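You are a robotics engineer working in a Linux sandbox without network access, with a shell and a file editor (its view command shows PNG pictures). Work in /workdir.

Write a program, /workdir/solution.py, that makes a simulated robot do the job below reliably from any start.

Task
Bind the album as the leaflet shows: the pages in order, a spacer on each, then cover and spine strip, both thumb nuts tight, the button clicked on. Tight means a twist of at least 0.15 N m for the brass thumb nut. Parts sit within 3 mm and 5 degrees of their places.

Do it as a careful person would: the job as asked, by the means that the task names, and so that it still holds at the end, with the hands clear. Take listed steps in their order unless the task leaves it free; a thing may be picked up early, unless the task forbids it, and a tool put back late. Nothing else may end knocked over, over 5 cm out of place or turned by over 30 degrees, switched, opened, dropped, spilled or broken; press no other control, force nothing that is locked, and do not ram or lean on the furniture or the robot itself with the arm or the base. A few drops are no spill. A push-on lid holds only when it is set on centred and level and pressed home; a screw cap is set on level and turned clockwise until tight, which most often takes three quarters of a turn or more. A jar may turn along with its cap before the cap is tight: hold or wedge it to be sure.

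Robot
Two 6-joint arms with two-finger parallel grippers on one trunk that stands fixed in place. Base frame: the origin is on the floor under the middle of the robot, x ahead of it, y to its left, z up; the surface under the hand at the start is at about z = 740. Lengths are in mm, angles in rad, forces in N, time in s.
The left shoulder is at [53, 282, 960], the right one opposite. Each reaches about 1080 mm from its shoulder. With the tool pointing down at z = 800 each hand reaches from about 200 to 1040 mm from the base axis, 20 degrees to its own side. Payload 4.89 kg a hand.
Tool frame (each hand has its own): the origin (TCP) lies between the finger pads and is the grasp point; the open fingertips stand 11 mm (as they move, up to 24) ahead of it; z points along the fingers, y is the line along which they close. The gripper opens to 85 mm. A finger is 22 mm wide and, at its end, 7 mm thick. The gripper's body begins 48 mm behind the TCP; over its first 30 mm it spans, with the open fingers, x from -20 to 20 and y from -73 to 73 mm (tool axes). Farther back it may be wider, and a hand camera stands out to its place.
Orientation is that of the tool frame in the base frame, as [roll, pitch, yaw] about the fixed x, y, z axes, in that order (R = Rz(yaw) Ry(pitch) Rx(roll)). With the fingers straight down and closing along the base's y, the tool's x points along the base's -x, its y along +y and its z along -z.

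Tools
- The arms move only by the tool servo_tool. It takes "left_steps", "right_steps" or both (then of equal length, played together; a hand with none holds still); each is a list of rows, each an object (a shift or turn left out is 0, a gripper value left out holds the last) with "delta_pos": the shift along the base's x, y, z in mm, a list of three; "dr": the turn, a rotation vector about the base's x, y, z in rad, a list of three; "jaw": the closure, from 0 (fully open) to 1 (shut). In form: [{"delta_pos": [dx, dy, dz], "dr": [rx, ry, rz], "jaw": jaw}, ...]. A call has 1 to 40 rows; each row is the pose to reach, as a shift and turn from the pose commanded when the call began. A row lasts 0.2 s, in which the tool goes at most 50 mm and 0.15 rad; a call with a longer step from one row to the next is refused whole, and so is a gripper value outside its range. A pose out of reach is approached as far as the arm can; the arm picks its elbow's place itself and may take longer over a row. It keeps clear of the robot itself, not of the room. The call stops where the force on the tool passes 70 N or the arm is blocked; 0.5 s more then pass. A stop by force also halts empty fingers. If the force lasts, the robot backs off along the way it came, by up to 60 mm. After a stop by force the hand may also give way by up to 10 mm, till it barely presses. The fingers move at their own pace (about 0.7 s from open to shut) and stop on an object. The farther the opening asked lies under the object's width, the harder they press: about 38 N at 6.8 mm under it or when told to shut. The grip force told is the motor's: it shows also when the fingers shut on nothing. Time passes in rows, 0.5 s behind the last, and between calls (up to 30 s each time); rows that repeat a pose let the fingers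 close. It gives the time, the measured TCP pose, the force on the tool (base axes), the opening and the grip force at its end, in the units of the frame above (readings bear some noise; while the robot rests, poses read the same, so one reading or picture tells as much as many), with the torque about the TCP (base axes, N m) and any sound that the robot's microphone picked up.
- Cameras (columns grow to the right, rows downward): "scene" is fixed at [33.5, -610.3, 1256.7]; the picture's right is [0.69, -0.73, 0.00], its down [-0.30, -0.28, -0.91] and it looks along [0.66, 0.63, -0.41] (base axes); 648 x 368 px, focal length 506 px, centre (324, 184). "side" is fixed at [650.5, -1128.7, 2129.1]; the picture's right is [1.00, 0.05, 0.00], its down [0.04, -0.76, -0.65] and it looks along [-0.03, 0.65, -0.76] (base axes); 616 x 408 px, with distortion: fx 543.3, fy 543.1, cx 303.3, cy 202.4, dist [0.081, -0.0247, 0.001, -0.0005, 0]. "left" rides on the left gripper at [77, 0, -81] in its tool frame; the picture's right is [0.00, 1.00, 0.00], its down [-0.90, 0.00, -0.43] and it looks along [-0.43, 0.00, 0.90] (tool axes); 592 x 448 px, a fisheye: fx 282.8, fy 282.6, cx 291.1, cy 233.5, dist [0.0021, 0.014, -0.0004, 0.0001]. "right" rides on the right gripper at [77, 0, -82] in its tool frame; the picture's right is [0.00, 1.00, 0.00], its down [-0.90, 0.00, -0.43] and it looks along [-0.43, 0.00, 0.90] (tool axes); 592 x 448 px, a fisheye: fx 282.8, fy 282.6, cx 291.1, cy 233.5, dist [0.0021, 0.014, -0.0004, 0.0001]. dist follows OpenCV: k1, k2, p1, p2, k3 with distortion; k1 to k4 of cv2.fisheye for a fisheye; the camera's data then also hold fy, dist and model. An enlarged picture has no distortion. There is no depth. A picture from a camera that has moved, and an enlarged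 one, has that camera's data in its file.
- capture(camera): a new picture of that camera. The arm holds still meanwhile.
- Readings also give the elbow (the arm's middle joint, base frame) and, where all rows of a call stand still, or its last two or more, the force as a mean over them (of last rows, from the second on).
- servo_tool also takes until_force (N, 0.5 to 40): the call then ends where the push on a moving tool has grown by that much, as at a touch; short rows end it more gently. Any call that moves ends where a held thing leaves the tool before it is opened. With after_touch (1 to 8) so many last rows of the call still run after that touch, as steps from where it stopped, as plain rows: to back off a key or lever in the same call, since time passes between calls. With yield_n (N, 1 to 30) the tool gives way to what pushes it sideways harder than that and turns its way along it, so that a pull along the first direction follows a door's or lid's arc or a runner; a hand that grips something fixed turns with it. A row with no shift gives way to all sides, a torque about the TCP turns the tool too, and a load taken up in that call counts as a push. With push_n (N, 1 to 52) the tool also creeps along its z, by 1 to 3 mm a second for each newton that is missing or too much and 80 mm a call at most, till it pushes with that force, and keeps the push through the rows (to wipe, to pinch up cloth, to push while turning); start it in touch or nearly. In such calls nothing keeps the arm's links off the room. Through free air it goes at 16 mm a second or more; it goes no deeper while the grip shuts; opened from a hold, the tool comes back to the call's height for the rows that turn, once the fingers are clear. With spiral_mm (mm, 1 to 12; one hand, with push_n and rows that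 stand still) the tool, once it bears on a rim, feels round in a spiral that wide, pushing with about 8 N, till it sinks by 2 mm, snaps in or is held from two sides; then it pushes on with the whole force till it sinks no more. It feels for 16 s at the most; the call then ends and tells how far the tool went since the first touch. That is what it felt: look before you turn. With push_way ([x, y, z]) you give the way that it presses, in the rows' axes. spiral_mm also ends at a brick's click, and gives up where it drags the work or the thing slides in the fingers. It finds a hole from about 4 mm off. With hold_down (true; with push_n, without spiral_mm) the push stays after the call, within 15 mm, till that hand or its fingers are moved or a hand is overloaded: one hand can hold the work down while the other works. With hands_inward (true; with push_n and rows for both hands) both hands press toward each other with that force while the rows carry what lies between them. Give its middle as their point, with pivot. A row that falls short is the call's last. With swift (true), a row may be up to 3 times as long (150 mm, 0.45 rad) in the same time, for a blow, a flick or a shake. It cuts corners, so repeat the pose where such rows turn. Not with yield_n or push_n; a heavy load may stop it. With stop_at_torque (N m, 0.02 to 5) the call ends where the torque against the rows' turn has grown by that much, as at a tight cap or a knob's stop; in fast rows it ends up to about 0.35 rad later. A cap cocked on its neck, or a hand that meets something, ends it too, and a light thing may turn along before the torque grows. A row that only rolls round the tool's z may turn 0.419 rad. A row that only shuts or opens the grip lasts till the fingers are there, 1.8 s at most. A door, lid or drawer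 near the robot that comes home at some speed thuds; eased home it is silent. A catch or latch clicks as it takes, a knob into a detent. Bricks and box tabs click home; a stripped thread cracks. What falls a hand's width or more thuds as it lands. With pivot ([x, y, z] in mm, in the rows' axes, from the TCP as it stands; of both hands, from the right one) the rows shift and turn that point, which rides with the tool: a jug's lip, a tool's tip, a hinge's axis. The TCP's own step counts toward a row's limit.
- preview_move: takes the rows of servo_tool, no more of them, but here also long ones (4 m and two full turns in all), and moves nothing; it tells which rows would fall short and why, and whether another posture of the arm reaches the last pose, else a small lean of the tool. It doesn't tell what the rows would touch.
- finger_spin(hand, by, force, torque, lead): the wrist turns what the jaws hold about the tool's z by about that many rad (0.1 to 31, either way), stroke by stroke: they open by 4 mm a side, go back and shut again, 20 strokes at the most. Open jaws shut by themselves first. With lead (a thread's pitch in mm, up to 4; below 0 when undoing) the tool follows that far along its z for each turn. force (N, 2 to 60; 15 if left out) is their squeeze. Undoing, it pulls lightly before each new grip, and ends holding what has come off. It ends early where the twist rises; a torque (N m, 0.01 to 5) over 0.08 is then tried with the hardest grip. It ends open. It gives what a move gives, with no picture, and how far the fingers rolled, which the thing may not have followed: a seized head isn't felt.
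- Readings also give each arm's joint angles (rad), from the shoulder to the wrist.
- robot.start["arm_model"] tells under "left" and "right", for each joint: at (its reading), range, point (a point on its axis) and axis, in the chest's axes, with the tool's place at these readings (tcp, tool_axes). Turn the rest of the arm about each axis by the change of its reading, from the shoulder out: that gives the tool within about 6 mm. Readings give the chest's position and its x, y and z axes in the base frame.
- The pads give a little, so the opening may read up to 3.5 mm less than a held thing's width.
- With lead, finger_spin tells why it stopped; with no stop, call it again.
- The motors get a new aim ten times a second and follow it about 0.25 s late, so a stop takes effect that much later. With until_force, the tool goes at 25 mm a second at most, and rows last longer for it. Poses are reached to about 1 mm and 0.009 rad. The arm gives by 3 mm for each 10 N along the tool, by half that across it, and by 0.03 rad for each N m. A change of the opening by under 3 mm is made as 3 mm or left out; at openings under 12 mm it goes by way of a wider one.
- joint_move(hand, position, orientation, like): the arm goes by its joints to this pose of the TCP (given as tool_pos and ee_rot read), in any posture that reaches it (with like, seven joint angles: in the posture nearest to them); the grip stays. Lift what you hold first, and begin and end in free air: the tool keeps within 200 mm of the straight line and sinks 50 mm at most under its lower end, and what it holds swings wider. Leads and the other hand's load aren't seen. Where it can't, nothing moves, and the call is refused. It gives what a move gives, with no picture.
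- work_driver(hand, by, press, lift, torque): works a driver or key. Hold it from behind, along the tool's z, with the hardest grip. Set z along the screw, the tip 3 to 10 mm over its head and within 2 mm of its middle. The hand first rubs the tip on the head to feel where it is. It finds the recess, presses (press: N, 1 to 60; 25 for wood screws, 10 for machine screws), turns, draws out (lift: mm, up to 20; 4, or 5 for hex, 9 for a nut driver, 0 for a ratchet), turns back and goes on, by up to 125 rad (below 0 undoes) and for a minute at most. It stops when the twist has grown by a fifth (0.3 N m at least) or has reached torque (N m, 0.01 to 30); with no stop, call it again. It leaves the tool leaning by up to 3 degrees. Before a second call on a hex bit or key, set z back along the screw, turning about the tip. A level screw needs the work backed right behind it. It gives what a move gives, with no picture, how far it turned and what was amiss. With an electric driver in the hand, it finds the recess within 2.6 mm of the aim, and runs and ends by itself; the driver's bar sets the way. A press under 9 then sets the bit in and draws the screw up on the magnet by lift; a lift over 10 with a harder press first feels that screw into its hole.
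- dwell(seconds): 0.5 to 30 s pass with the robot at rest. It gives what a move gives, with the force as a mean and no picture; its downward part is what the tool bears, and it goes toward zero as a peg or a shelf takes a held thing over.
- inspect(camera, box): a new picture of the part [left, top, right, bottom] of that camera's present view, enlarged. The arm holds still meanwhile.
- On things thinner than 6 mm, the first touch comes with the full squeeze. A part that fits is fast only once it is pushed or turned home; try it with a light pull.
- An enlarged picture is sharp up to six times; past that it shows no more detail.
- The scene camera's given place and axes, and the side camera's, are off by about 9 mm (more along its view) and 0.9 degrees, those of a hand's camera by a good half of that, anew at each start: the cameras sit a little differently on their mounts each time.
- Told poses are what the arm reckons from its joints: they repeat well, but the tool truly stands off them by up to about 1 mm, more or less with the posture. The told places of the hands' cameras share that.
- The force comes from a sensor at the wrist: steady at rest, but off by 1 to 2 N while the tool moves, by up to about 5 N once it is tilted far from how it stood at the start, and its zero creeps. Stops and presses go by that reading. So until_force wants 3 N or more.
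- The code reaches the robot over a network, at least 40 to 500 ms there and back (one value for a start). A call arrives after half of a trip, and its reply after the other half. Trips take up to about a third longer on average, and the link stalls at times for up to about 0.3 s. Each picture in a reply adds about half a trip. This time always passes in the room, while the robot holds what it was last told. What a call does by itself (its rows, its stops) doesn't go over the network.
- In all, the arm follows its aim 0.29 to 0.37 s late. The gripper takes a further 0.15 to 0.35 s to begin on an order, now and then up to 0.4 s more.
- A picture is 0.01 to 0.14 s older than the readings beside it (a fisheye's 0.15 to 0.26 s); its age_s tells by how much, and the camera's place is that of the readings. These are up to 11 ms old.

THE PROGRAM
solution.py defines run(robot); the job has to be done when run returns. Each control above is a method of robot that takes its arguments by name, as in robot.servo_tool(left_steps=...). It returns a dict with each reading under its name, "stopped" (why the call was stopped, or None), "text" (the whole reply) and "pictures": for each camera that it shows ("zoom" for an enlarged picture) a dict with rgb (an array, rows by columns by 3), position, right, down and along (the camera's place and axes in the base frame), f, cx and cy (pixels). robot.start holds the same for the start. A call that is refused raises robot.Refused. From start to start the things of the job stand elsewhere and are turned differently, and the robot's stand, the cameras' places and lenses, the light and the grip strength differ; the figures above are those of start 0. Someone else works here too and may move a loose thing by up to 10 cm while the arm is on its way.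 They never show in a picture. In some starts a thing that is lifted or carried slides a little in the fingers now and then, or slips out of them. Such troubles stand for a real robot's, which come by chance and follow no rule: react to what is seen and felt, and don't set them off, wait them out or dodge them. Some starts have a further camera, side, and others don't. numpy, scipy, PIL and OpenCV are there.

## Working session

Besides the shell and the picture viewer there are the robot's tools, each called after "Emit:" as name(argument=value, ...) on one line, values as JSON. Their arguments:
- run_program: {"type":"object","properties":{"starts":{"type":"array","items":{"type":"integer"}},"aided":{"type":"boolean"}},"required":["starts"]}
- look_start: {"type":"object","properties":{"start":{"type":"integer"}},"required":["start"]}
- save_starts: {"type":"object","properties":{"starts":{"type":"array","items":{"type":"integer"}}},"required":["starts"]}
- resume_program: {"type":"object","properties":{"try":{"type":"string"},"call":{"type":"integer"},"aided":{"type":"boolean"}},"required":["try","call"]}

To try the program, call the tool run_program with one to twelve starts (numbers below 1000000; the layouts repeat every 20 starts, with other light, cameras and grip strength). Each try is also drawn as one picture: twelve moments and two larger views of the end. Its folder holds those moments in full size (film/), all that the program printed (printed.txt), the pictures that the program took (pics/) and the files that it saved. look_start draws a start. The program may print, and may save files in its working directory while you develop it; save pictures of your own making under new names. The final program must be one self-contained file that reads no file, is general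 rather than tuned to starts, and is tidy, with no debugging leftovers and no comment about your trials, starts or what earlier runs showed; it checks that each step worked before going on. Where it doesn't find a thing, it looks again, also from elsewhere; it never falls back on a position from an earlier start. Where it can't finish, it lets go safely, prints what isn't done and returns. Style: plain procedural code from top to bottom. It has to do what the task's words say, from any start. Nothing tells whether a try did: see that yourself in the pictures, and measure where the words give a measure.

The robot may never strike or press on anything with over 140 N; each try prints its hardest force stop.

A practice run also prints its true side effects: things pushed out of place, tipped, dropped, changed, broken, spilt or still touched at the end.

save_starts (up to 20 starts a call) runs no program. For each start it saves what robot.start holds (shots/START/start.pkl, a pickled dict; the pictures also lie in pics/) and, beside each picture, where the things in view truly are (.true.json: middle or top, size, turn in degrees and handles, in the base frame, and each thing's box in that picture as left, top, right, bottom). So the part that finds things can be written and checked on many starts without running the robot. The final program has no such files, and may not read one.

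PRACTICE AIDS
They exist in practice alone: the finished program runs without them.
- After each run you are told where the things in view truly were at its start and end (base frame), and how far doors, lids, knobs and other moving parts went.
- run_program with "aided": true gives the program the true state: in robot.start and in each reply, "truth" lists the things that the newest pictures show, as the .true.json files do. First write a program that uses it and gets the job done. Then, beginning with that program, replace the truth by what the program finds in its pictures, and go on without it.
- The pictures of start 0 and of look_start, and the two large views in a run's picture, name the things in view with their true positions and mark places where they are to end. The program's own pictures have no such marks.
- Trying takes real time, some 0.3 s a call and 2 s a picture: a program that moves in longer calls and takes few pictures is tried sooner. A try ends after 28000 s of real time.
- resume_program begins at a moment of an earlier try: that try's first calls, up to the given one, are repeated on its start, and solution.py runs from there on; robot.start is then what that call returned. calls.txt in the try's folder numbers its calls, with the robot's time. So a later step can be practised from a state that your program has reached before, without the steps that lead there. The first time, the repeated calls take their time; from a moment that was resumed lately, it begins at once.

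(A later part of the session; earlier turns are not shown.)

```bash
cd /workdir; ls; ls dev runs; wc -l src/*; cat src/1_head.py src/2_motion.py
```

```text
dev
pics
runs
shots
solution.py
src
start0
dev:
align.py
base.py
build.sh
cam.py
debug.py
edit.py
head.py
mkresume.py
mont.py
mount0.pkl
mount11.pkl
mount2.pkl
mount9.pkl
off.py
small.py
stage1.py

runs:
002_start0
003_start0
004_start0
005_start0
006_start0
007_start11
007_start2
007_start9
008_start0
008_start1
008_start11
008_start9
009_start1
010_start1
011_start1
  113 src/1_head.py
   75 src/2_motion.py
  333 src/3_vision.py
  207 src/4_finding.py
  384 src/5_steps.py
 1112 total
"""Binds the album: pages and spacers onto the posts, cover, spine strip, two thumb nuts, button.

Lengths are in mm. A pose is a 4 x 4 matrix. A part's frame has its origin under the part's
middle, z up, and, on the flat parts, x along the length and y toward the spine.
"""
import re

import cv2
import numpy as np
from scipy.optimize import least_squares
from scipy.spatial.transform import Rotation

# The leaflet's steps 2 to 11.
STACK = ["green page", "spacer", "pink page", "spacer", "yellow page", "spacer",
         "blue page", "spacer", "front cover", "spine strip"]

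# Flat parts: width, thickness, colour.
FLAT = {"back cover": (54, 3.0, "white"), "front cover": (54, 3.0, "navy"),
        "green page": (54, 2.4, "green"), "pink page": (54, 2.4, "pink"),
        "yellow page": (54, 2.4, "yellow"), "blue page": (54, 2.4, "blue"),
        "spacer": (16, 4.0, "kraft"), "spine strip": (16, 3.0, "red")}
LENGTH, HOLE_X, HOLE_INSET, HOLE_RADIUS, PHOTO_HEIGHT = 120, 40, 8, 3.1, 4.0

# Round parts: cylinders as (radius, bottom, top), heights at which the bore opens, colour.
ROUND = {"nut": ([(5.5, 0, 4), (11.5, 4, 13)], [0, 13], "brass"),
         "button": ([(9.25, 0, 9.4), (10.5, 9.4, 12.2)], [0], "white")}
ROUND_HEIGHT, BORE_RADIUS = 13.0, 2.7

# The tips of the posts and of the front cover's stud, in the back cover's frame, and the ones
# that the album is measured by as the nuts cover them.
FIRST_POST, SECOND_POST, STUD = np.array([[40, 19, 43], [-40, 19, 43], [-5, -8, 38.6]])
PINS = {"posts": [FIRST_POST, SECOND_POST], "second post": [SECOND_POST], "stud": [STUD]}
# How far under its pin's tip the underside of a round part is when that is home.
HOME_DEPTH = {"nut": 8.4, "button": 7.0}
THREAD_PITCH, NUT_TORQUE = 0.8, 0.25

# Colours: ranges of hue (degrees), saturation, and brightness relative to the mat.
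COLOURS = {"mat": ((132, 180), (0.22, 1), (0, 1.9)), "green": ((75, 118), (0.25, 1), (0.7, 9)),
           "pink": ((-55, 2), (0.07, 0.42), (1.2, 9)), "red": ((-12, 12), (0.5, 1), (0.4, 9)),
           "yellow": ((44, 62), (0.35, 1), (1, 9)), "kraft": ((26, 43), (0.35, 1), (0.8, 9)),
           "blue": ((185, 222), (0.22, 1), (1.5, 9)), "navy": ((210, 240), (0.25, 1), (0.2, 1.7)),
           "brass": ((32, 68), (0.3, 1), (0.5, 9)), "white": ((-180, 360), (-1, 0.27), (1.3, 9))}

MAT_HEIGHT = 749.0      # first guess, until a hand has felt the mat
MAT_BLUE = 0.81         # the mat's blue over its green under neutral light
REST_HEIGHT = 10.0      # the flat parts wait this far above the mat
JIG_HEIGHT = 12.0       # and the back cover this far
SAFE_HEIGHT = 100.0     # with the TCP this far above the mat, the fingers pass over everything
CARRY_HEIGHT = 66.0     # of the fingertips above the mat, with a part between them
GRIP_DEPTH = 5.0        # of the fingertips under a flat part
OPEN, SQUEEZE = 85.0, 8.0
LEAN_BACK, LEAN_OVER = -0.42, 1.05      # how far the hand can pitch with its fingertips at the mat
TRIES = 8
SIDE = {"left": 1, "right": -1}
UP = np.array([0.0, 0, 1])

state = {}


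class Unfinished(Exception):
    """The job cannot be taken any further."""


# ---------------------------------------------------------------- poses

def make_pose(position=(0, 0, 0), axes=np.eye(3)):
    pose = np.eye(4)
    pose[:3, :3], pose[:3, 3] = axes, position
    return pose


def turn(order, *angles):
    return Rotation.from_euler(order, angles).as_matrix().reshape(3, 3)


def apply(pose, points):
    return np.asarray(points, float) @ pose[:3, :3].T + pose[:3, 3]


def shifted(pose, shift):
    return make_pose(pose[:3, 3] + shift, pose[:3, :3])


def nudged(pose, step):
    """The pose after a shift (step[:3]) and a turn (step[3:]) in its own axes."""
    return pose @ make_pose(step[:3], Rotation.from_rotvec(step[3:]).as_matrix())


def yaw_of(pose):
    return np.arctan2(-pose[0, 1], pose[1, 1])


def tilt_of(pose):
    return np.arccos(np.clip(pose[2, 2], -1, 1))


def wrapped(angle):
    return (angle + np.pi) % (2 * np.pi) - np.pi


def unit(vectors):
    return vectors / np.maximum(np.linalg.norm(vectors, axis=-1, keepdims=True), 1e-9)


def lattice(xs, ys, zs):
    return np.stack(np.meshgrid(xs, ys, zs, indexing="ij"), -1).reshape(-1, 3).astype(float)


def downward(yaw=0.0, pitch=0.0):
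    """Tool axes with the fingers down; a positive pitch raises the camera's side."""
    return turn("ZY", yaw, pitch) @ np.diag([-1.0, 1, -1])



# ---------------------------------------------------------------- moving

def reading(hand, key):
    return np.asarray(state["reply"][f"{hand}_{key}"], float)


def tool_pose(hand):
    return make_pose(reading(hand, "tool_pos"), turn("xyz", *reading(hand, "ee_rot")))


def reach(opening):
    """How far the fingertips stand ahead of the TCP."""
    return np.interp(opening, [0, 16, 22, 35, 54, 70, 85], [23.9, 24.3, 24.3, 23.4, 20.3, 16.3, 11.2])


def move(robot, hand, target=None, opening=None, step=45.0, hold=0, **options):
    """Goes straight to the target, by at most step a row. Gives the reason if it was stopped."""
    aim = state[hand]["aim"]
    target = aim if target is None else target
    shift = target[:3, 3] - aim[:3, 3]
    spin = Rotation.from_matrix(target[:3, :3] @ aim[:3, :3].T).as_rotvec()
    count = int(np.clip(np.ceil(max(np.linalg.norm(shift) / step, np.linalg.norm(spin) / 0.14)), 1, 40 - hold))
    jaw = {} if opening is None else {"jaw": float(np.clip(1 - opening / OPEN, 0, 1))}
    rows = [{"delta_pos": (shift * share).tolist(), "dr": (spin * share).tolist(), **jaw}
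            for share in np.minimum(np.arange(1, count + hold + 1) / count, 1)]
    state["reply"] = robot.servo_tool(**{hand + "_steps": rows}, **options)
    for sound in re.findall(r"\b(snap|click|pop)\b", " ".join(re.findall(r"heard:.*", state["reply"]["text"]))):
        state["clicked"] = sound != "pop"

    # Rows count from the commanded pose, so that is what is kept track of.
    stopped, reached = state["reply"]["stopped"], tool_pose(hand)
    astray = Rotation.from_matrix(reached[:3, :3] @ target[:3, :3].T).magnitude() > 0.025
    share = 1.0 if stopped or "push_n" in options else 0.3
    state[hand]["aim"] = reached if astray else shifted(target, share * (reached - target)[:3, 3])
    return stopped


def set_jaws(robot, hand, opening):
    move(robot, hand, opening=opening, hold=3)


def rise(robot, hand, height=SAFE_HEIGHT, step=20.0):
    """Goes straight up until the TCP is that high above the mat."""
    aim = state[hand]["aim"]
    missing = state[hand]["mat"] + height - aim[2, 3]
    return move(robot, hand, shifted(aim, UP * missing), step=step) if missing > 3 else None


def unwind(robot, hand):
    """Turns the wrist back to the middle of its range."""
    move(robot, hand, nudged(state[hand]["aim"], [0, 0, 0, 0, 0, -reading(hand, "joint angles")[-1]]))


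def station(hand):
    """Where the hand is out of the other's way and overlooks its half of the mat."""
    return make_pose(state["mat middle"] + [30, 260 * SIDE[hand], 240], downward())


def park(robot, hand):
    if np.linalg.norm((state[hand]["aim"] - station(hand))[:3, 3]) > 5:
        rise(robot, hand)
        if abs(reading(hand, "joint angles")[-1]) > 2:
            unwind(robot, hand)
        move(robot, hand, station(hand), OPEN, hold=2)


def look_from(robot, hand, place, yaw=0.0, points=None):
    """Takes the empty hand to that place, with the other one out of the way, and photographs."""
    park(robot, "left" if hand == "right" else "right")
    rise(robot, hand)
    if move(robot, hand, make_pose(place, downward(yaw)), OPEN, hold=2):
        raise Unfinished(f"the {hand} hand met something on its way")
    return photograph(robot, hand, points)
```

```bash
cd /workdir; cat src/5_steps.py
```

```text
# ---------------------------------------------------------------- holding

def width_of(name):
    return FLAT[name][0] if name in FLAT else 2 * ROUND[name][0][-1][0]


def holding(hand, name):
    return reading(hand, "grip_force") > 6 and -6 < reading(hand, "width") - width_of(name) < 2.5


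def release(robot, hand):
    set_jaws(robot, hand, reading(hand, "width") + 10)
    state[hand]["taken at"] = None


def grip(robot, hand, name, pose, grasp, spare):
    """Grips the part that lies at that pose. Tells whether the fingers hold it.

    They may meet the ground up to spare mm short of the grasp, and then close just above it.
    """
    width, back = width_of(name), -grasp[:3, 2]
    opening = width + 11
    approach = shifted(grasp, back * 24)
    move(robot, hand, make_pose([*approach[:2, 3], state[hand]["aim"][2, 3]], grasp[:3, :3]), opening)
    if move(robot, hand, approach, step=25, hold=2):
        return False
    view = photograph(robot, hand, corners(name, pose, 8))
    if refine([view], name, pose, [1.5, 1.5, 1.5, 0.03, 0.03, 0.03])[1] < 0.4:
        return False
    if move(robot, hand, grasp, step=3, until_force=4):
        if (tool_pose(hand) - grasp)[:3, 3] @ back > spare:
            return False
        move(robot, hand, shifted(state[hand]["aim"], back * (reach(width) - reach(opening))))
    state[hand]["taken at"] = state[hand]["aim"]
    set_jaws(robot, hand, width - SQUEEZE)
    lifted = shifted(state[hand]["aim"], UP * 8)
    if holding(hand, name) and not move(robot, hand, lifted, step=5, until_force=12) and holding(hand, name):
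        return True
    release(robot, hand)
    return False


def carry(robot, hand, name, target):
    """Takes the held part to the target, over the posts. Tells whether it is still held there."""
    aim, step = state[hand]["aim"], 25 if name in FLAT else 16
    if np.linalg.norm((target - aim)[:2, 3]) > 10:
        height = max(target[2, 3], state[hand]["mat"] + CARRY_HEIGHT + reach(width_of(name)))
        for way in (aim, target):
            if move(robot, hand, make_pose([*way[:2, 3], height], way[:3, :3]), step=step) or not holding(hand, name):
                return False
    return not move(robot, hand, target, step=step, hold=2) and holding(hand, name)


def let_go(robot, hand):
    """Frees the hand: what it still holds goes back to where it was taken."""
    origin = state[hand]["taken at"]
    if origin is not None and reading(hand, "grip_force") > 8:
        rise(robot, hand)
        move(robot, hand, make_pose(over_mat(hand, origin[:3, 3], SAFE_HEIGHT), origin[:3, :3]), step=25)
        move(robot, hand, origin, step=4, until_force=4)
    if origin is not None:
        release(robot, hand)
    rise(robot, hand)


def squared(name, held):
    """A pose in the tool's frame, turned about the part's holes or middle to lie square to the pads."""
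    anchor = holes_of(name).mean(0) if name in FLAT else UP * ROUND_HEIGHT / 2
    along = held[:3, 0] if name in FLAT else unit(np.cross([0, 1, 0], held[:3, 2]))
    up = unit(np.cross(along, [0, 1, 0]))
    axes = np.stack([along, np.cross(up, along), up], 1)
    return make_pose(apply(held, anchor) - axes @ anchor, axes)


def measure_held(robot, hand, name, held):
    """The part's pose in the tool's frame as the camera sees it now; the old one if it can't be made out."""
    view = photograph(robot, hand, corners(name, tool_pose(hand) @ held, 10))
    guess = view["tool"] @ held
    if name in FLAT:
        # Board gives in the grip, and is then only as wide as the opening.
        narrowed = np.diag([1, min(1, reading(hand, "width") / width_of(name)), 1, 1])
        pose, support = measure_flat([view], name, guess @ narrowed, [4, 1, 3, 0.03, 0.08, 0.02], 0.8)
        pose = pose @ np.linalg.inv(narrowed)
    else:
        steps = np.arange(-6, 6.1, 0.6)
        shifts = lattice(steps, [-0.5, 0, 0.5], steps) @ view["tool"][:3, :3].T
        guesses = [nudged(guess, [0, 0, 0, 0, pitch, 0]) for pitch in (0, -0.15, 0.15, -0.3, 0.3)]
        pose, support = measure_round([view], name, guesses, shifts, [1, 1, 1, 0.02, 0.05, 0.01])
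    return squared(name, np.linalg.inv(view["tool"]) @ pose) if support > 0.6 else held


# ---------------------------------------------------------------- pages, spacers, cover and strip

def seat_of(hand, layer):
    """Where the stack's part of that number belongs."""
    level = sum(FLAT[name][1] for name in ["back cover"] + STACK[:layer])
    return nudged(state[hand]["album"], [0, (FLAT["back cover"][0] - FLAT[STACK[layer]][0]) / 2, level, 0, 0, 0])


def is_on_posts(name, pose, album):
    """Tells whether a flat part at that pose has a post through each of its holes."""
    gaps = apply(np.linalg.inv(album) @ pose, holes_of(name) * [1, 1, 0])[:, None] - PINS["posts"]
    return ((np.linalg.norm(gaps[..., :2], axis=2) < 3) & (gaps[..., 2] < -2.5)).any(1).all()


def is_seated(hand, layer, pose):
    """Tells whether the stack's part of that number lies all the way down on the posts."""
    name = STACK[layer]
    above = (apply(pose, holes_of(name)) - apply(seat_of(hand, layer), holes_of(name)))[:, 2]
    return is_on_posts(name, pose, state[hand]["album"]) and above.max() < (3.5 if name == "spacer" else 2.2)


def take_flat(robot, hand, name, pose):
    """Grips a flat part by its long edges. Gives its pose in the tool's frame, or None."""
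    width, thickness, _ = FLAT[name]
    if tilt_of(pose) < 0.06:
        pose = make_pose(pose[:3, 3], turn("z", yaw_of(pose)))
    along = (0, 0, 22, -22)[state["misgrips"] % 4]
    # One that hangs on the posts is taken with the very tips, which can then lead it all the way down.
    depth = 1.0 if is_on_posts(name, pose, state[hand]["album"]) else GRIP_DEPTH
    grasp = pose @ make_pose([along, 0, reach(width) - depth], downward())
    if grip(robot, hand, name, pose, grasp, depth + thickness):
        state["misgrips"] = 0
        return squared(name, np.linalg.inv(state[hand]["taken at"]) @ pose)
    state["misgrips"] += 1
    return None


def thread(robot, hand, layer, held):
    """Leads the held part down the posts and lets it go there. Tells whether it did."""
    name, seat, album = STACK[layer], seat_of(hand, layer), state[hand]["album"]
    floor = seat[2, 3] + (PHOTO_HEIGHT if name == "spacer" else 0)
    height = apply(album, FIRST_POST)[2] - seat[2, 3]
    if not carry(robot, hand, name, shifted(seat, UP * (height + 14)) @ np.linalg.inv(held)):
        return False
    held = measure_held(robot, hand, name, held)
    # A hole that is off centre catches on a post's tip, or on the shoulder under its thread.
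    for miss in [(0, 0), (0, 0), (-0.6, 0), (0.6, 0), (0, 0.6), (0, -0.6), (-1, 0), (1, 0)]:
        goal = shifted(seat, [*miss, 0]) @ np.linalg.inv(held)
        last = max(0, floor + reach(width_of(name)) - goal[2, 3]) + 1
        move(robot, hand, shifted(goal, UP * (height + 4)), step=6)
        caught = move(robot, hand, shifted(goal, UP * last), step=2.5, until_force=4)
        if not holding(hand, name):
            return False
        held = measure_held(robot, hand, name, held)
        pose = tool_pose(hand) @ held
        height = pose[2, 3] - seat[2, 3]
        if is_on_posts(name, pose, album) and not (caught and height > last + 2):
            break
    if is_on_posts(name, pose, album):
        release(robot, hand)
    return is_on_posts(name, pose, album)


def stack_part(robot, layer):
    """Puts the stack's part of that number on the posts and sees that it has come down on them."""
    name, lost_at = STACK[layer], None
    state["misgrips"] = 0
    for _ in range(TRIES):
        view, pose = locate(robot, name, lost_at)
        hand = view["hand"]
        if is_seated(hand, layer, pose):
            return
        held = take_flat(robot, hand, name, pose)
        threaded = held is not None and thread(robot, hand, layer, held)
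        lost_at = reading(hand, "tool_pos")
        let_go(robot, hand)
        state["album seen by"] = None
        if threaded:
            view = look_at_album(robot, hand)
            pose, support = measure_flat([view], name, seat_of(hand, layer), [1.5, 1.5, 2, 0.02, 0.02, 0.02], 0.7)
            if support > 0.65 and is_seated(hand, layer, pose):
                return
    raise Unfinished(f"the {name} does not go onto the posts")


# ---------------------------------------------------------------- nuts and button

def obstacles(view, pose):
    """Points that the hand has to keep clear of when it takes the round part at that pose."""
    hand = view["hand"]
    middle = over_mat(hand, apply(pose, UP * ROUND_HEIGHT / 2))
    grid = plane(middle + UP * 12, 46, 46, 2)
    taken = cv2.medianBlur(np.uint8(sample(1 - colour_map(view, "mat"), project(view, grid)) > 0.7), 3)
    low = grid[(taken > 0) & (np.linalg.norm((grid - middle)[..., :2], axis=2) > 16)]
    stack = lattice(np.arange(-60, 61, 6), np.arange(-27, 28, 6), [0, 12, 24, 35])
    posts = [circle(tip + UP * height, 12, 12)[0] for tip in PINS["posts"] for height in (-3, 6)]
    # The leaflet leans back from beyond the mat's far edge.
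    leaflet = lattice([state["mat end"] + 15], middle[1] + np.arange(-120, 121, 8), np.arange(0, 250, 8))
    leaflet += leaflet[:, 2:] * [0.55, 0, 0] + UP * middle[2]
    return np.vstack([low, low - UP * 7, apply(state[hand]["album"], np.vstack([stack, *posts])), leaflet])


def clearance(grasp, opening, points):
    """The least gap between the points and the hand: pads, knuckles, linkage, body, camera."""
    half = opening / 2
    boxes = np.array([[(-11, half - 7, 0), (11, half + 7.5, 38)], [(-11, half, 17), (11, half + 14, 38)],
                      [(-20, -1, 38), (20, half + 31, 94)], [(-42, -1, 94), (42, 42, 250)],
                      [(42, -1, 83), (100, 22, 128)]])
    x, y, z = apply(np.linalg.inv(grasp), points).T
    local = np.stack([x, np.abs(y), reach(opening) - z], 1)[:, None]
    return np.maximum(boxes[:, 0] - local, local - boxes[:, 1]).max(2).min()


def take_round(robot, view, name, pose):
    """Grips a round part across its rim where there is room. Gives its pose in the tool's frame, or None.

    One that doesn't stand upright is taken, if possible, so that it can be tipped over toward upright.
    """
    hand, tilt, axis = view["hand"], tilt_of(pose), pose[:3, 2]
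    yaws = np.radians(np.arange(-90, 91, 15))
    if tilt < 0.35:
        ways = [(yaw, 0, 4, abs(yaw)) for yaw in yaws]
    elif tilt > 2.6:
        ways = [(yaw, pitch, 2, abs(yaw) + 4 * (pitch == 0)) for yaw in yaws for pitch in (LEAN_BACK, 0)]
    else:
        yaw = np.arctan2(-axis[1], -axis[0])
        ways = [(yaw, LEAN_BACK, 3, 0), (yaw, 0, 5, 1), (wrapped(yaw + np.pi), 0, 5, 4)]
        ways = [way for way in ways if abs(way[0]) < 2.5]
    middle, points = apply(pose, UP * ROUND_HEIGHT / 2), obstacles(view, pose)
    grasps = [(nudged(make_pose(middle, downward(yaw, pitch)), [0, 0, depth - reach(width_of(name)), 0, 0, 0]), cost)
              for yaw, pitch, depth, cost in ways]
    grasp, _ = max(grasps, key=lambda each: 2 * min(clearance(each[0], width_of(name) + 11, points), 4) - each[1])
    if grip(robot, hand, name, pose, grasp, 4):
        return squared(name, np.linalg.inv(state[hand]["taken at"]) @ pose)
    return None


def tip_over(robot, hand, name, held, spot):
    """Sets the held part down on that spot, turned as far toward upright as the hand can lean."""
    lean = np.arctan2(held[0, 2], -held[2, 2])
    yaw = -SIDE[hand] * np.pi / 2
    if -2.8 < lean < -0.9:
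        axes = downward(-yaw)
    else:
        axes = downward(yaw, np.clip(lean if lean > -2.8 else np.pi, LEAN_BACK, LEAN_OVER))
    target = make_pose(spot + UP * 5 - axes @ apply(held, UP * ROUND_HEIGHT / 2), axes)
    if carry(robot, hand, name, make_pose(target[:3, 3] + UP * 60, state[hand]["aim"][:3, :3])):
        unwind(robot, hand)
        if carry(robot, hand, name, shifted(target, UP * 60)) and carry(robot, hand, name, shifted(target, UP * 16)):
            move(robot, hand, target, step=1.5, until_force=4)
            release(robot, hand)


def set_on(robot, hand, name, held, tip):
    """Lowers the held part over a pin's tip and lets it go. Gives the place of its underside, or None."""
    # The button is set on with the pads along the spine, so that they keep clear of the strip.
    across = wrapped(2 * yaw_of(state[hand]["album"])) / 2 - SIDE[hand] * np.pi / 2
    on_tip = make_pose(tip, turn("z", across if name == "button" else 0))
    for _ in range(3):
        if not carry(robot, hand, name, shifted(on_tip, UP * 12) @ np.linalg.inv(held)):
            break
        held = measure_held(robot, hand, name, held)
        entry = on_tip @ np.linalg.inv(held)
        move(robot, hand, shifted(entry, UP * 3), step=6)
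        move(robot, hand, shifted(entry, UP * -6), step=1.5, until_force=4)
        if holding(hand, name) and reading(hand, "tool_pos")[2] > entry[2, 3] - 2.5:
            move(robot, hand, hold=4, push_n=6, spiral_mm=2.5)
        if holding(hand, name) and reading(hand, "tool_pos")[2] < entry[2, 3] - 2.5:
            release(robot, hand)
            return np.array([*tip[:2], (tool_pose(hand) @ held)[2, 3]])
    return None


def put_on_pin(robot, name, pin, lost_at):
    """Gets a nut or the button onto its pin, after standing it upright if need be.

    Gives the open hand that is left over it, and the place of the part's underside.
    """
    for _ in range(TRIES):
        view, pose = locate(robot, name, lost_at)
        hand, upright = view["hand"], tilt_of(pose) < 0.35
        tip = apply(state[hand]["album"], pin)
        if upright and np.linalg.norm((pose[:3, 3] - tip)[:2]) < 3:
            return hand, np.array([*tip[:2], pose[2, 3]])
        if not upright:
            aside = state[hand]["album"][:3, 3] + [0, 300 * SIDE[hand], 0]
            spot = free_place(look_from(robot, hand, station(hand)[:3, 3]), aside, 50)
            move(robot, hand, view["tool"])
        held = take_round(robot, view, name, pose)
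        if held is not None and not upright:
            tip_over(robot, hand, name, held, spot)
        elif held is not None:
            state["album seen by"] = None
            place = set_on(robot, hand, name, held, tip)
            if place is not None:
                return hand, place
        lost_at = reading(hand, "tool_pos")
        let_go(robot, hand)
        unwind(robot, hand)
    raise Unfinished(f"the {name} cannot be set in its place")


def height_on_pin(robot, hand, name, home):
    """How far above its home the nut or button stands on its pin, or None if it isn't there."""
    view = photograph(robot, hand, corners(name, make_pose(home + UP * 3), 10))
    shifts = lattice(np.arange(-1.2, 1.3, 0.6), np.arange(-1.2, 1.3, 0.6), np.arange(-2, 10, 0.5))
    pose, support = measure_round([view], name, [make_pose(home)], shifts, [0.3, 0.3, 2, 0.01, 0.01, 0.01])
    return pose[2, 3] - home[2] if support > 0.5 else None


def spin(robot, hand, angle, torque):
    """Turns the nut between the fingers. Tells whether the twist rose to that torque."""
    state["reply"] = robot.finger_spin(hand=hand, by=angle, torque=torque, lead=float(np.sign(angle)) * THREAD_PITCH)
    state[hand]["aim"] = tool_pose(hand)
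    return "torque asked for" in (state["reply"]["stopped"] or "")


def tighten(robot, hand, home, height):
    """Screws down the nut that stands that high above its home. Tells whether it ends tight and down."""
    for _ in range(8):
        place = home + UP * (max(height, 0) + 3 + reach(width_of("nut")))
        grasp = make_pose(place, downward(yaw_of(state[hand]["aim"])))
        if np.linalg.norm((grasp - state[hand]["aim"])[:3, 3]) > 10:
            move(robot, hand, shifted(grasp, UP * 20), width_of("nut") + 10, step=20, hold=3)
        move(robot, hand, grasp, step=4, until_force=6)
        tight = spin(robot, hand, 31, NUT_TORQUE)
        height = height_on_pin(robot, hand, "nut", home)
        if height is None or tight and height < 2.5:
            return height is not None
        if tight:
            # It binds before it is down: back it off and start it anew.
            spin(robot, hand, -6, 4 * NUT_TORQUE)
            set_jaws(robot, hand, width_of("nut") + 10)
    return False


def press_on(robot, hand, home, height):
    """Presses the button with the shut fingers, harder and harder until it clicks. Tells whether it is home."""
    axes = downward(yaw_of(state[hand]["aim"]))
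    touch = make_pose(home + UP * (height + ROUND_HEIGHT + reach(0)), axes)
    move(robot, hand, shifted(touch, UP * 8), step=15)
    set_jaws(robot, hand, 0)
    move(robot, hand, shifted(touch, UP * -8), step=2, until_force=4)
    for force in (12, 25, 38, 52):
        move(robot, hand, hold=6, push_n=force)
        if state["clicked"]:
            break
    move(robot, hand, shifted(touch, UP * 8), step=10)
    move(robot, hand, opening=50, hold=5)
    height = height_on_pin(robot, hand, "button", home)
    return height is not None and height < (3 if state["clicked"] else 1)


def fasten(robot, name, pin):
    """Puts a nut on its post and tightens it, or the button on the stud and presses it on."""
    lost_at, state["clicked"] = None, False
    for _ in range(3):
        hand, place = put_on_pin(robot, name, pin, lost_at)
        home = apply(state[hand]["album"], pin) - UP * HOME_DEPTH[name]
        done = (tighten if name == "nut" else press_on)(robot, hand, home, place[2] - home[2])
        rise(robot, hand)
        unwind(robot, hand)
        state["album seen by"], lost_at = None, home
        if done:
            state["bound nuts"] += [home] if name == "nut" else []
            return
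    raise Unfinished(f"the {name} does not go home")


# ---------------------------------------------------------------- the job

def run(robot):
    state.update({"reply": robot.start, "bound nuts": []})
    for hand in SIDE:
        state[hand] = {"aim": tool_pose(hand), "mat": MAT_HEIGHT, "taken at": None}
    to_do = STACK + ["first thumb nut", "second thumb nut", "button"]
    try:
        get_ready(robot)
        for layer in range(len(STACK)):
            stack_part(robot, layer)
            to_do.pop(0)
        for name, pin in [("nut", FIRST_POST), ("nut", SECOND_POST), ("button", STUD)]:
            fasten(robot, name, pin)
            to_do.pop(0)
        print("The album is bound.")
    except (Unfinished, robot.Refused) as trouble:
        print(f"Stopped: {trouble}. Not done: {', '.join(to_do)}.")
    for hand in SIDE:
        let_go(robot, hand)
        if "mat middle" in state:
            park(robot, hand)
```

```bash
cd /workdir; cat src/3_vision.py
```

```text
# ---------------------------------------------------------------- pictures

def told_camera(picture):
    axes = np.stack([picture["right"], picture["down"], picture["along"]], 1)
    return make_pose(picture["position"], Rotation.from_matrix(axes).as_matrix())


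def make_view(hand, picture):
    """A hand camera's picture with the poses of the tool and of the calibrated camera."""
    arm = state[hand]
    tool = told_camera(picture) @ np.linalg.inv(arm["told mount"])
    tool[:3, 3] = reading(hand, "tool_pos")
    return dict(picture, hand=hand, tool=tool, camera=tool @ arm["mount"])


def project(view, points):
    """Pixels (as array indices: column, row) at which points of the base frame are seen."""
    x, y, z = np.moveaxis((points - view["camera"][:3, 3]) @ view["camera"][:3, :3], -1, 0)
    if view.get("model") == "fisheye":
        radius = np.hypot(x, y) + 1e-9
        angle = np.minimum(np.arctan2(radius, z), 1.5)
        scale = angle * np.polyval([*view["dist"][::-1], 1], angle ** 2) / radius
    else:
        scale = 1 / np.maximum(z, 1)
    return np.stack([view["cx"] - 0.5 + view["f"] * x * scale,
                     view["cy"] - 0.5 + view.get("fy", view["f"]) * y * scale], -1)


def sample(image, pixels):
    grid = np.atleast_2d(pixels[..., 0]), np.atleast_2d(pixels[..., 1])
    values = cv2.remap(image, *(np.float32(g) for g in grid), cv2.INTER_LINEAR)
    return values.reshape(pixels.shape[:-1] + image.shape[2:])


def plane(centre, half_x, half_y, cell):
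    """A level grid of points about the centre; rows run along x, columns along y."""
    xs, ys = np.arange(-half_x, half_x + 1e-6, cell), np.arange(-half_y, half_y + 1e-6, cell)
    return (lattice(xs, ys, [0]) + centre).reshape(len(xs), len(ys), 3)


def photograph(robot, hand, points=None):
    """The hand camera's whole view, or an enlarged one that takes in the points."""
    if points is None:
        return make_view(hand, robot.capture(camera=hand)["pictures"][hand])
    lens = dict(state[hand]["lens"], camera=tool_pose(hand) @ state[hand]["mount"])
    pixels, size = project(lens, points), np.array(lens["rgb"].shape[1::-1])
    low = np.clip(pixels.min(0) - 4, 0, size - 40)
    high = np.clip(pixels.max(0) + 4, low + 40, size)
    box = [int(v) for v in (*low, *high)]
    return make_view(hand, robot.inspect(camera=hand, box=box)["pictures"]["zoom"])


def mat_colour(rgb):
    hue, saturation, value = cv2.split(cv2.cvtColor(np.float32(rgb), cv2.COLOR_RGB2HSV))
    green = (hue > 110) & (hue < 190) & (saturation > 0.2) & (value > 30)
    return np.median(rgb[green], 0) if green.mean() > 0.01 else np.array([50.0, 90, 73])


def colour_map(view, colour):
    """How well each pixel has that colour, from 0 to 1."""
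    def within(values, limits, margin):
        return np.clip(1 + np.minimum(values - limits[0], limits[1] - values) / margin, 0, 1)

    if "hsv" not in view:
        rgb = cv2.GaussianBlur(np.float32(view["rgb"]), (0, 0), 0.8)
        hue, saturation, value = cv2.split(cv2.cvtColor(rgb * state[view["hand"]]["balance"], cv2.COLOR_RGB2HSV))
        view["hsv"] = (hue + 80) % 360 - 80, saturation, value / mat_colour(rgb[::4, ::4])[1]
        view["glare"] = np.float32(rgb[..., :2].min(2) > 246)
    if colour not in view:
        match = np.prod([within(*each) for each in zip(view["hsv"], COLOURS[colour], (10, 0.06, 0.3))], 0)
        glare = {"white": 0.8, "pink": 0.6, "brass": 0.8, "kraft": 0.6}.get(colour, 0)
        view[colour] = np.float32(np.maximum(match, glare * view["glare"]))
    return view[colour]


def edge_strength(view, pixels, normals):
    """The colour's change across the normals at the pixels, in multiples of the picture's grain."""
    if "slopes" not in view:
        rgb = cv2.GaussianBlur(np.float32(view["rgb"]), (0, 0), 1.0)
        slopes = [cv2.Sobel(rgb, -1, 1, 0) / 8, cv2.Sobel(rgb, -1, 0, 1) / 8]
        grain = max(0.6, np.median(np.linalg.norm(slopes[0][::4, ::4], axis=2)))
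        view["slopes"] = [np.float32(slope / grain) for slope in slopes]
    across = sum(sample(view["slopes"][k], pixels) * normals[..., k, None] for k in (0, 1))
    return np.linalg.norm(across, axis=-1)


# ---------------------------------------------------------------- what the parts look like

def circle(centre, radius, count):
    """Points on a level circle, and the ways outward from them."""
    angles = (np.arange(count) + 0.5) * 2 * np.pi / count
    outward = np.stack([np.cos(angles), np.sin(angles), np.zeros(count)], 1)
    return np.asarray(centre) + radius * outward, outward


def rectangle(half_x, half_y, height, corner=3):
    """Points on a level rectangle's sides, and the ways outward from them."""
    ends = lattice([-half_x, half_x], np.linspace(corner - half_y, half_y - corner, 14), [height])
    sides = lattice(np.linspace(corner - half_x, half_x - corner, 36), [-half_y, half_y], [height])
    return np.vstack([ends, sides]), np.vstack([np.sign(ends) * [1, 0, 0], np.sign(sides) * [0, 1, 0]])


def holes_of(name):
    width, thickness, _ = FLAT[name]
    return lattice([-HOLE_X, HOLE_X], [width / 2 - HOLE_INSET], [thickness])


def flat_edges(name, eye):
    width, thickness, _ = FLAT[name]
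    points, outward = rectangle(LENGTH / 2, width / 2, thickness)
    if name != "back cover":
        for hole in holes_of(name):
            rim, away = circle(hole, HOLE_RADIUS, 36)
            points, outward = np.vstack([points, rim]), np.vstack([outward, -away])
    # An edge whose side wall shows beside it can't be told from the wall's lower edge.
    wall = thickness * np.sum((eye - points) * outward, 1) / max(eye[2] - thickness, 1)
    return points[wall < 0.3], np.cross(UP, outward[wall < 0.3])


def round_edges(cylinders, bores, eye):
    points, tangents = [], []
    across = unit(np.cross(UP, eye))
    for radius, bottom, top in cylinders:
        for height in {bottom, top}:
            rim, outward = circle(UP * height, radius, int(20 + 2.5 * radius))
            points.append(rim)
            tangents.append(np.cross(UP, outward))
        for height in np.arange(bottom + 0.7, top - 0.5, 0.8):
            points.append([UP * height + across * radius, UP * height - across * radius])
            tangents.append([UP, UP])
    for height in bores:
        rim, outward = circle(UP * height, BORE_RADIUS, 32)
        points.append(rim)
        tangents.append(np.cross(UP, outward))
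    points, tangents = np.vstack(points), np.vstack(tangents)
    sight = points[:, None] + unit(eye - points)[:, None] * np.geomspace(0.1, 25, 30)[:, None]
    hidden = np.zeros(len(points), bool)
    for radius, bottom, top in cylinders:
        inside = np.hypot(sight[..., 0], sight[..., 1]) < radius
        hidden |= (inside & (sight[..., 2] > bottom) & (sight[..., 2] < top)).any(1)
    return points[~hidden], tangents[~hidden]


def edges_of(name, eye):
    """Points and tangents of the edges that are seen from the eye, all in the part's frame."""
    if name in FLAT:
        return flat_edges(name, eye)
    if name in ROUND:
        return round_edges(*ROUND[name][:2], eye)
    points, tangents = [], []
    for tip in PINS[name]:
        rim, along = round_edges([(2.5, -8, -1), (1.55, 0, 0)], [], eye - tip)
        outline = (rim[:, 2] > -7.5) & ((rim[:, 2] != -1) | (rim[:, :2] @ (eye - tip)[:2] < 0))
        points.append(rim[outline] + tip)
        tangents.append(along[outline])
    return np.vstack(points), np.vstack(tangents)


def patches_of(name):
    """Colour patches in the part's frame: points, colour, and the weight that they count with."""
    if name in ROUND:
        disc = np.vstack([circle(UP * 10, radius, 4 * radius)[0] for radius in (4, 6, 8)])
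        around, colour = circle(UP * 10, 17, 48)[0], ROUND[name][2]
        return [(disc, colour, 0.8), (around, "mat", 0.2), (around, colour, -0.4)]
    width, top, colour = FLAT[name]
    spine = lattice(np.arange(-56, 57, 4), width / 2 - np.array([3, 8, 13]), [top])
    around = rectangle(LENGTH / 2 + 12, width / 2 + 11, top)[0]
    if name == "back cover":
        face = lattice(np.arange(-56, 57, 8), np.arange(-24, 25, 6), [top])
        jig = lattice([-66, -64, 64, 66], np.arange(-30, 31, 4), [top])
        return [(face, colour, 0.55), (jig, "kraft", 0.25), (around, "mat", 0.2)]
    holes = np.vstack([circle(hole, 1, 4)[0] for hole in holes_of(name)])
    patches = [(rectangle(LENGTH / 2 - 1.7, width / 2 - 1.7, top)[0], colour, 0.35),
               (rectangle(LENGTH / 2 + 2.5, width / 2 + 2.5, top)[0], colour, -0.3),
               (around, "mat", 0.2), (holes, colour, -0.1)]
    if "page" in name:
        photo = lattice(np.arange(-30, 31, 4), [-20, -18, 4, 6], [top + PHOTO_HEIGHT])
        return patches + [(spine, colour, 0.3), (photo, "white", 0.15)]
    if name == "front cover":
        label = lattice(np.arange(30, 55, 4), np.arange(-20, 5, 4), [top])
        return patches + [(spine, colour, 0.3), (label, "white", 0.15)]
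    return patches + [(spine, colour, 0.45)]


# ---------------------------------------------------------------- finding and measuring

def detect(view, name, grid, count=4):
    """The likeliest level poses of the part on a grid of points, by colour, each with its score."""
    cell, radius = grid[1, 0, 0] - grid[0, 0, 0], 20 if name in ROUND else 84
    patches = patches_of(name)
    pixels = project(view, grid + UP * patches[0][0][0, 2])
    maps = {colour: sample(colour_map(view, colour), pixels) for _, colour, _ in patches}
    middle = int(radius / cell)
    yaws = [0.0] if name in ROUND else np.radians(np.arange(-90, 270 if FLAT[name][0] > 20 else 90, 5))
    scores = []
    for yaw in yaws:
        kernels = {colour: np.zeros((2 * middle + 1,) * 2, np.float32) for colour in maps}
        for points, colour, weight in patches:
            cells = np.rint(points @ turn("z", yaw).T / cell).astype(int) + middle
            np.add.at(kernels[colour], (cells[:, 0], cells[:, 1]), weight / len(points))
        scores.append(sum(cv2.filter2D(maps[c], -1, kernels[c], borderType=cv2.BORDER_CONSTANT) for c in maps))
    best, which = np.max(scores, 0), np.argmax(scores, 0)
    found = []
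    while len(found) < count and best.max() > 0.35:
        at = np.unravel_index(best.argmax(), best.shape)
        pose = make_pose(grid[at], turn("z", yaws[which[at]]))
        found.append((best[at], pose))
        local = np.abs(apply(np.linalg.inv(pose), grid))
        best[(local[..., 0] < 0.8 * radius) & (local[..., 1] < 16)] = 0
    return found


def likeness(view, name, pose):
    """How well the part's colours match the view at that pose."""
    return sum(weight * sample(colour_map(view, colour), project(view, apply(pose, points))).mean()
               for points, colour, weight in patches_of(name))


def search(views, name, pose, spread, seed=0):
    """The pose near the given one whose colour patches match best, by a narrowing random search."""
    random = np.random.default_rng(seed)
    mean, scatter = np.zeros(6), np.diag(np.square(spread))
    patches = patches_of(name)
    for _ in range(12):
        steps = random.multivariate_normal(mean, scatter, 400)
        turns = Rotation.from_rotvec(steps[:, 3:]).as_matrix().transpose(0, 2, 1)
        score = -0.003 * np.sum(np.square(steps / spread), 1)
        for points, colour, weight in patches:
            placed = apply(pose, points @ turns + steps[:, None, :3])
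            for view in views if colour != "mat" else []:
                score += weight * sample(colour_map(view, colour), project(view, placed)).mean(1)
        best = steps[np.argsort(-score)[:40]]
        mean, scatter = best.mean(0), 0.8 * np.cov(best.T) + 0.2 * scatter
    return nudged(pose, mean)


def seen_edges(view, name, pose):
    """The part's edge points in view, their pixels, their normals there, and pixels per mm."""
    points, tangents = edges_of(name, apply(np.linalg.inv(pose), view["camera"][:3, 3]))
    pixels = project(view, apply(pose, points))
    along = unit(project(view, apply(pose, points + 0.1 * tangents)) - pixels)
    depth = apply(np.linalg.inv(view["camera"]) @ pose, points)[:, 2]
    return points, pixels, along[:, ::-1] * [1, -1], view["f"] / np.maximum(depth, 1)


def refine(views, name, pose, spread, spans=(2.0, 1.2, 0.7, 0.5)):
    """Fits the part's edges to those in the views. Gives the pose and the share of edges found."""
    start, step, offsets = pose, np.zeros(6), np.linspace(-1, 1, 33)
    for span in spans:
        matches = []
        for view in views:
            points, pixels, normals, scale = seen_edges(view, name, pose)
            reach = normals * (span * scale)[:, None]
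            strength = edge_strength(view, pixels[:, None] + offsets[:, None] * reach[:, None], normals[:, None])
            peaks = (strength[:, 1:-1] >= strength[:, :-2]) & (strength[:, 1:-1] > strength[:, 2:])
            strength = strength[:, 1:-1] * peaks
            best = np.argmax(np.sqrt(strength) * (1 - 0.5 * offsets[1:-1] ** 2), 1)
            trust = np.clip(strength[np.arange(len(best)), best] / 2.5 - 1, 0, 1)
            matches.append((view, points, pixels + offsets[best + 1, None] * reach, normals / scale[:, None], trust))

        def misfit(trial):
            placed = nudged(start, trial)
            return np.concatenate([np.sum((project(v, apply(placed, p)) - edge) * n, 1) for v, p, edge, n, _ in matches])

        trust = np.concatenate([match[4] for match in matches])
        slopes = np.stack([(misfit(step + 1e-4 * axis) - misfit(step)) / 1e-4 for axis in np.eye(6)], 1)
        prior = np.diag(np.square(0.3 / np.asarray(spread)))
        for tolerance in span * np.array([1, 0.5, 0.25, 0.25]):
            errors = misfit(step)
            weighted = slopes.T * trust / (1 + np.square(errors / tolerance))
            step = step - np.linalg.solve(weighted @ slopes + prior, weighted @ errors + prior @ step)
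        pose = nudged(start, step)
    return pose, np.mean(trust * (np.abs(misfit(step)) < 0.3))


def measure_flat(views, name, pose, spread, enough):
    """A flat part's pose, from a guess that is good to about the spread, with the share of edges found."""
    best = refine(views, name, pose, spread)
    for seed in range(3):
        if best[1] >= enough:
            break
        other = refine(views, name, search(views, name, pose, np.array(spread), seed), spread)
        best = max(best, other, key=lambda fit: fit[1])
    return best


def measure_round(views, name, guesses, shifts, spread):
    """Tries each guess of a round part's pose at each of the shifts, then fits the best ones."""
    trials = []
    for pose in guesses:
        score = 0
        for view in views:
            points, _, normals, _ = seen_edges(view, name, pose)
            strength = edge_strength(view, project(view, apply(pose, points) + shifts[:, None]), normals)
            score = score + np.sum(strength / (strength + 8), 1) / np.sqrt(len(points))
        trials.append((score.max(), shifted(pose, shifts[score.argmax()])))
    fits = []
    for _, pose in sorted(trials, key=lambda trial: -trial[0])[:5]:
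        pose, support = refine(views, name, pose, spread, (1.0, 0.7, 0.5))
        strength = np.concatenate([edge_strength(view, *seen_edges(view, name, pose)[1:3]) for view in views])
        fits.append((np.sum(strength / (strength + 8)) / np.sqrt(len(strength)), pose, support))
    return max(fits, key=lambda fit: fit[0])[1:]


def resting_poses(name, place):
    """The ways in which a round part can lie with its middle over that place."""
    lean, height = (np.pi / 2, 11.3) if name == "nut" else (1.39, 10.0)
    ways = [(np.eye(3), 6.5), (turn("y", np.pi), 6.5)]
    ways += [(turn("ZY", yaw, lean), height) for yaw in np.radians(np.arange(0, 360, 12))]
    return [make_pose(place + UP * height - axes[:, 2] * ROUND_HEIGHT / 2, axes) for axes, height in ways]


def solve_mount(fits, name):
    """The camera's pose on the tool that makes the fits of one level part agree.

    Gives it with the part's height and the misfit that is left, in mm. The camera's place along
    the tool's z doesn't show in such views, and stays as it is.
    """
    mount, first = state[fits[0][0]["hand"]]["mount"], fits[0][1]
    outline = rectangle(LENGTH / 2, FLAT[name][0] / 2, FLAT[name][1])[0]

    def mount_at(trial):
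        return make_pose(mount[:3, 3] + [*trial[:2], 0], turn("xyz", *trial[2:5]) @ mount[:3, :3])

    def misfit(trial):
        points = apply(make_pose(trial[5:8], turn("z", trial[8])), outline)
        return np.concatenate([(project(dict(view, camera=view["tool"] @ mount_at(trial)), points)
                                - project(view, apply(pose, outline))).ravel()
                               * np.linalg.norm(view["camera"][:3, 3] - pose[:3, 3]) / view["f"]
                               for view, pose in fits])

    result = least_squares(misfit, [0] * 5 + [*first[:3, 3], yaw_of(first)], x_scale="jac")
    return mount_at(result.x), result.x[7], np.sqrt(np.mean(result.fun ** 2))
```

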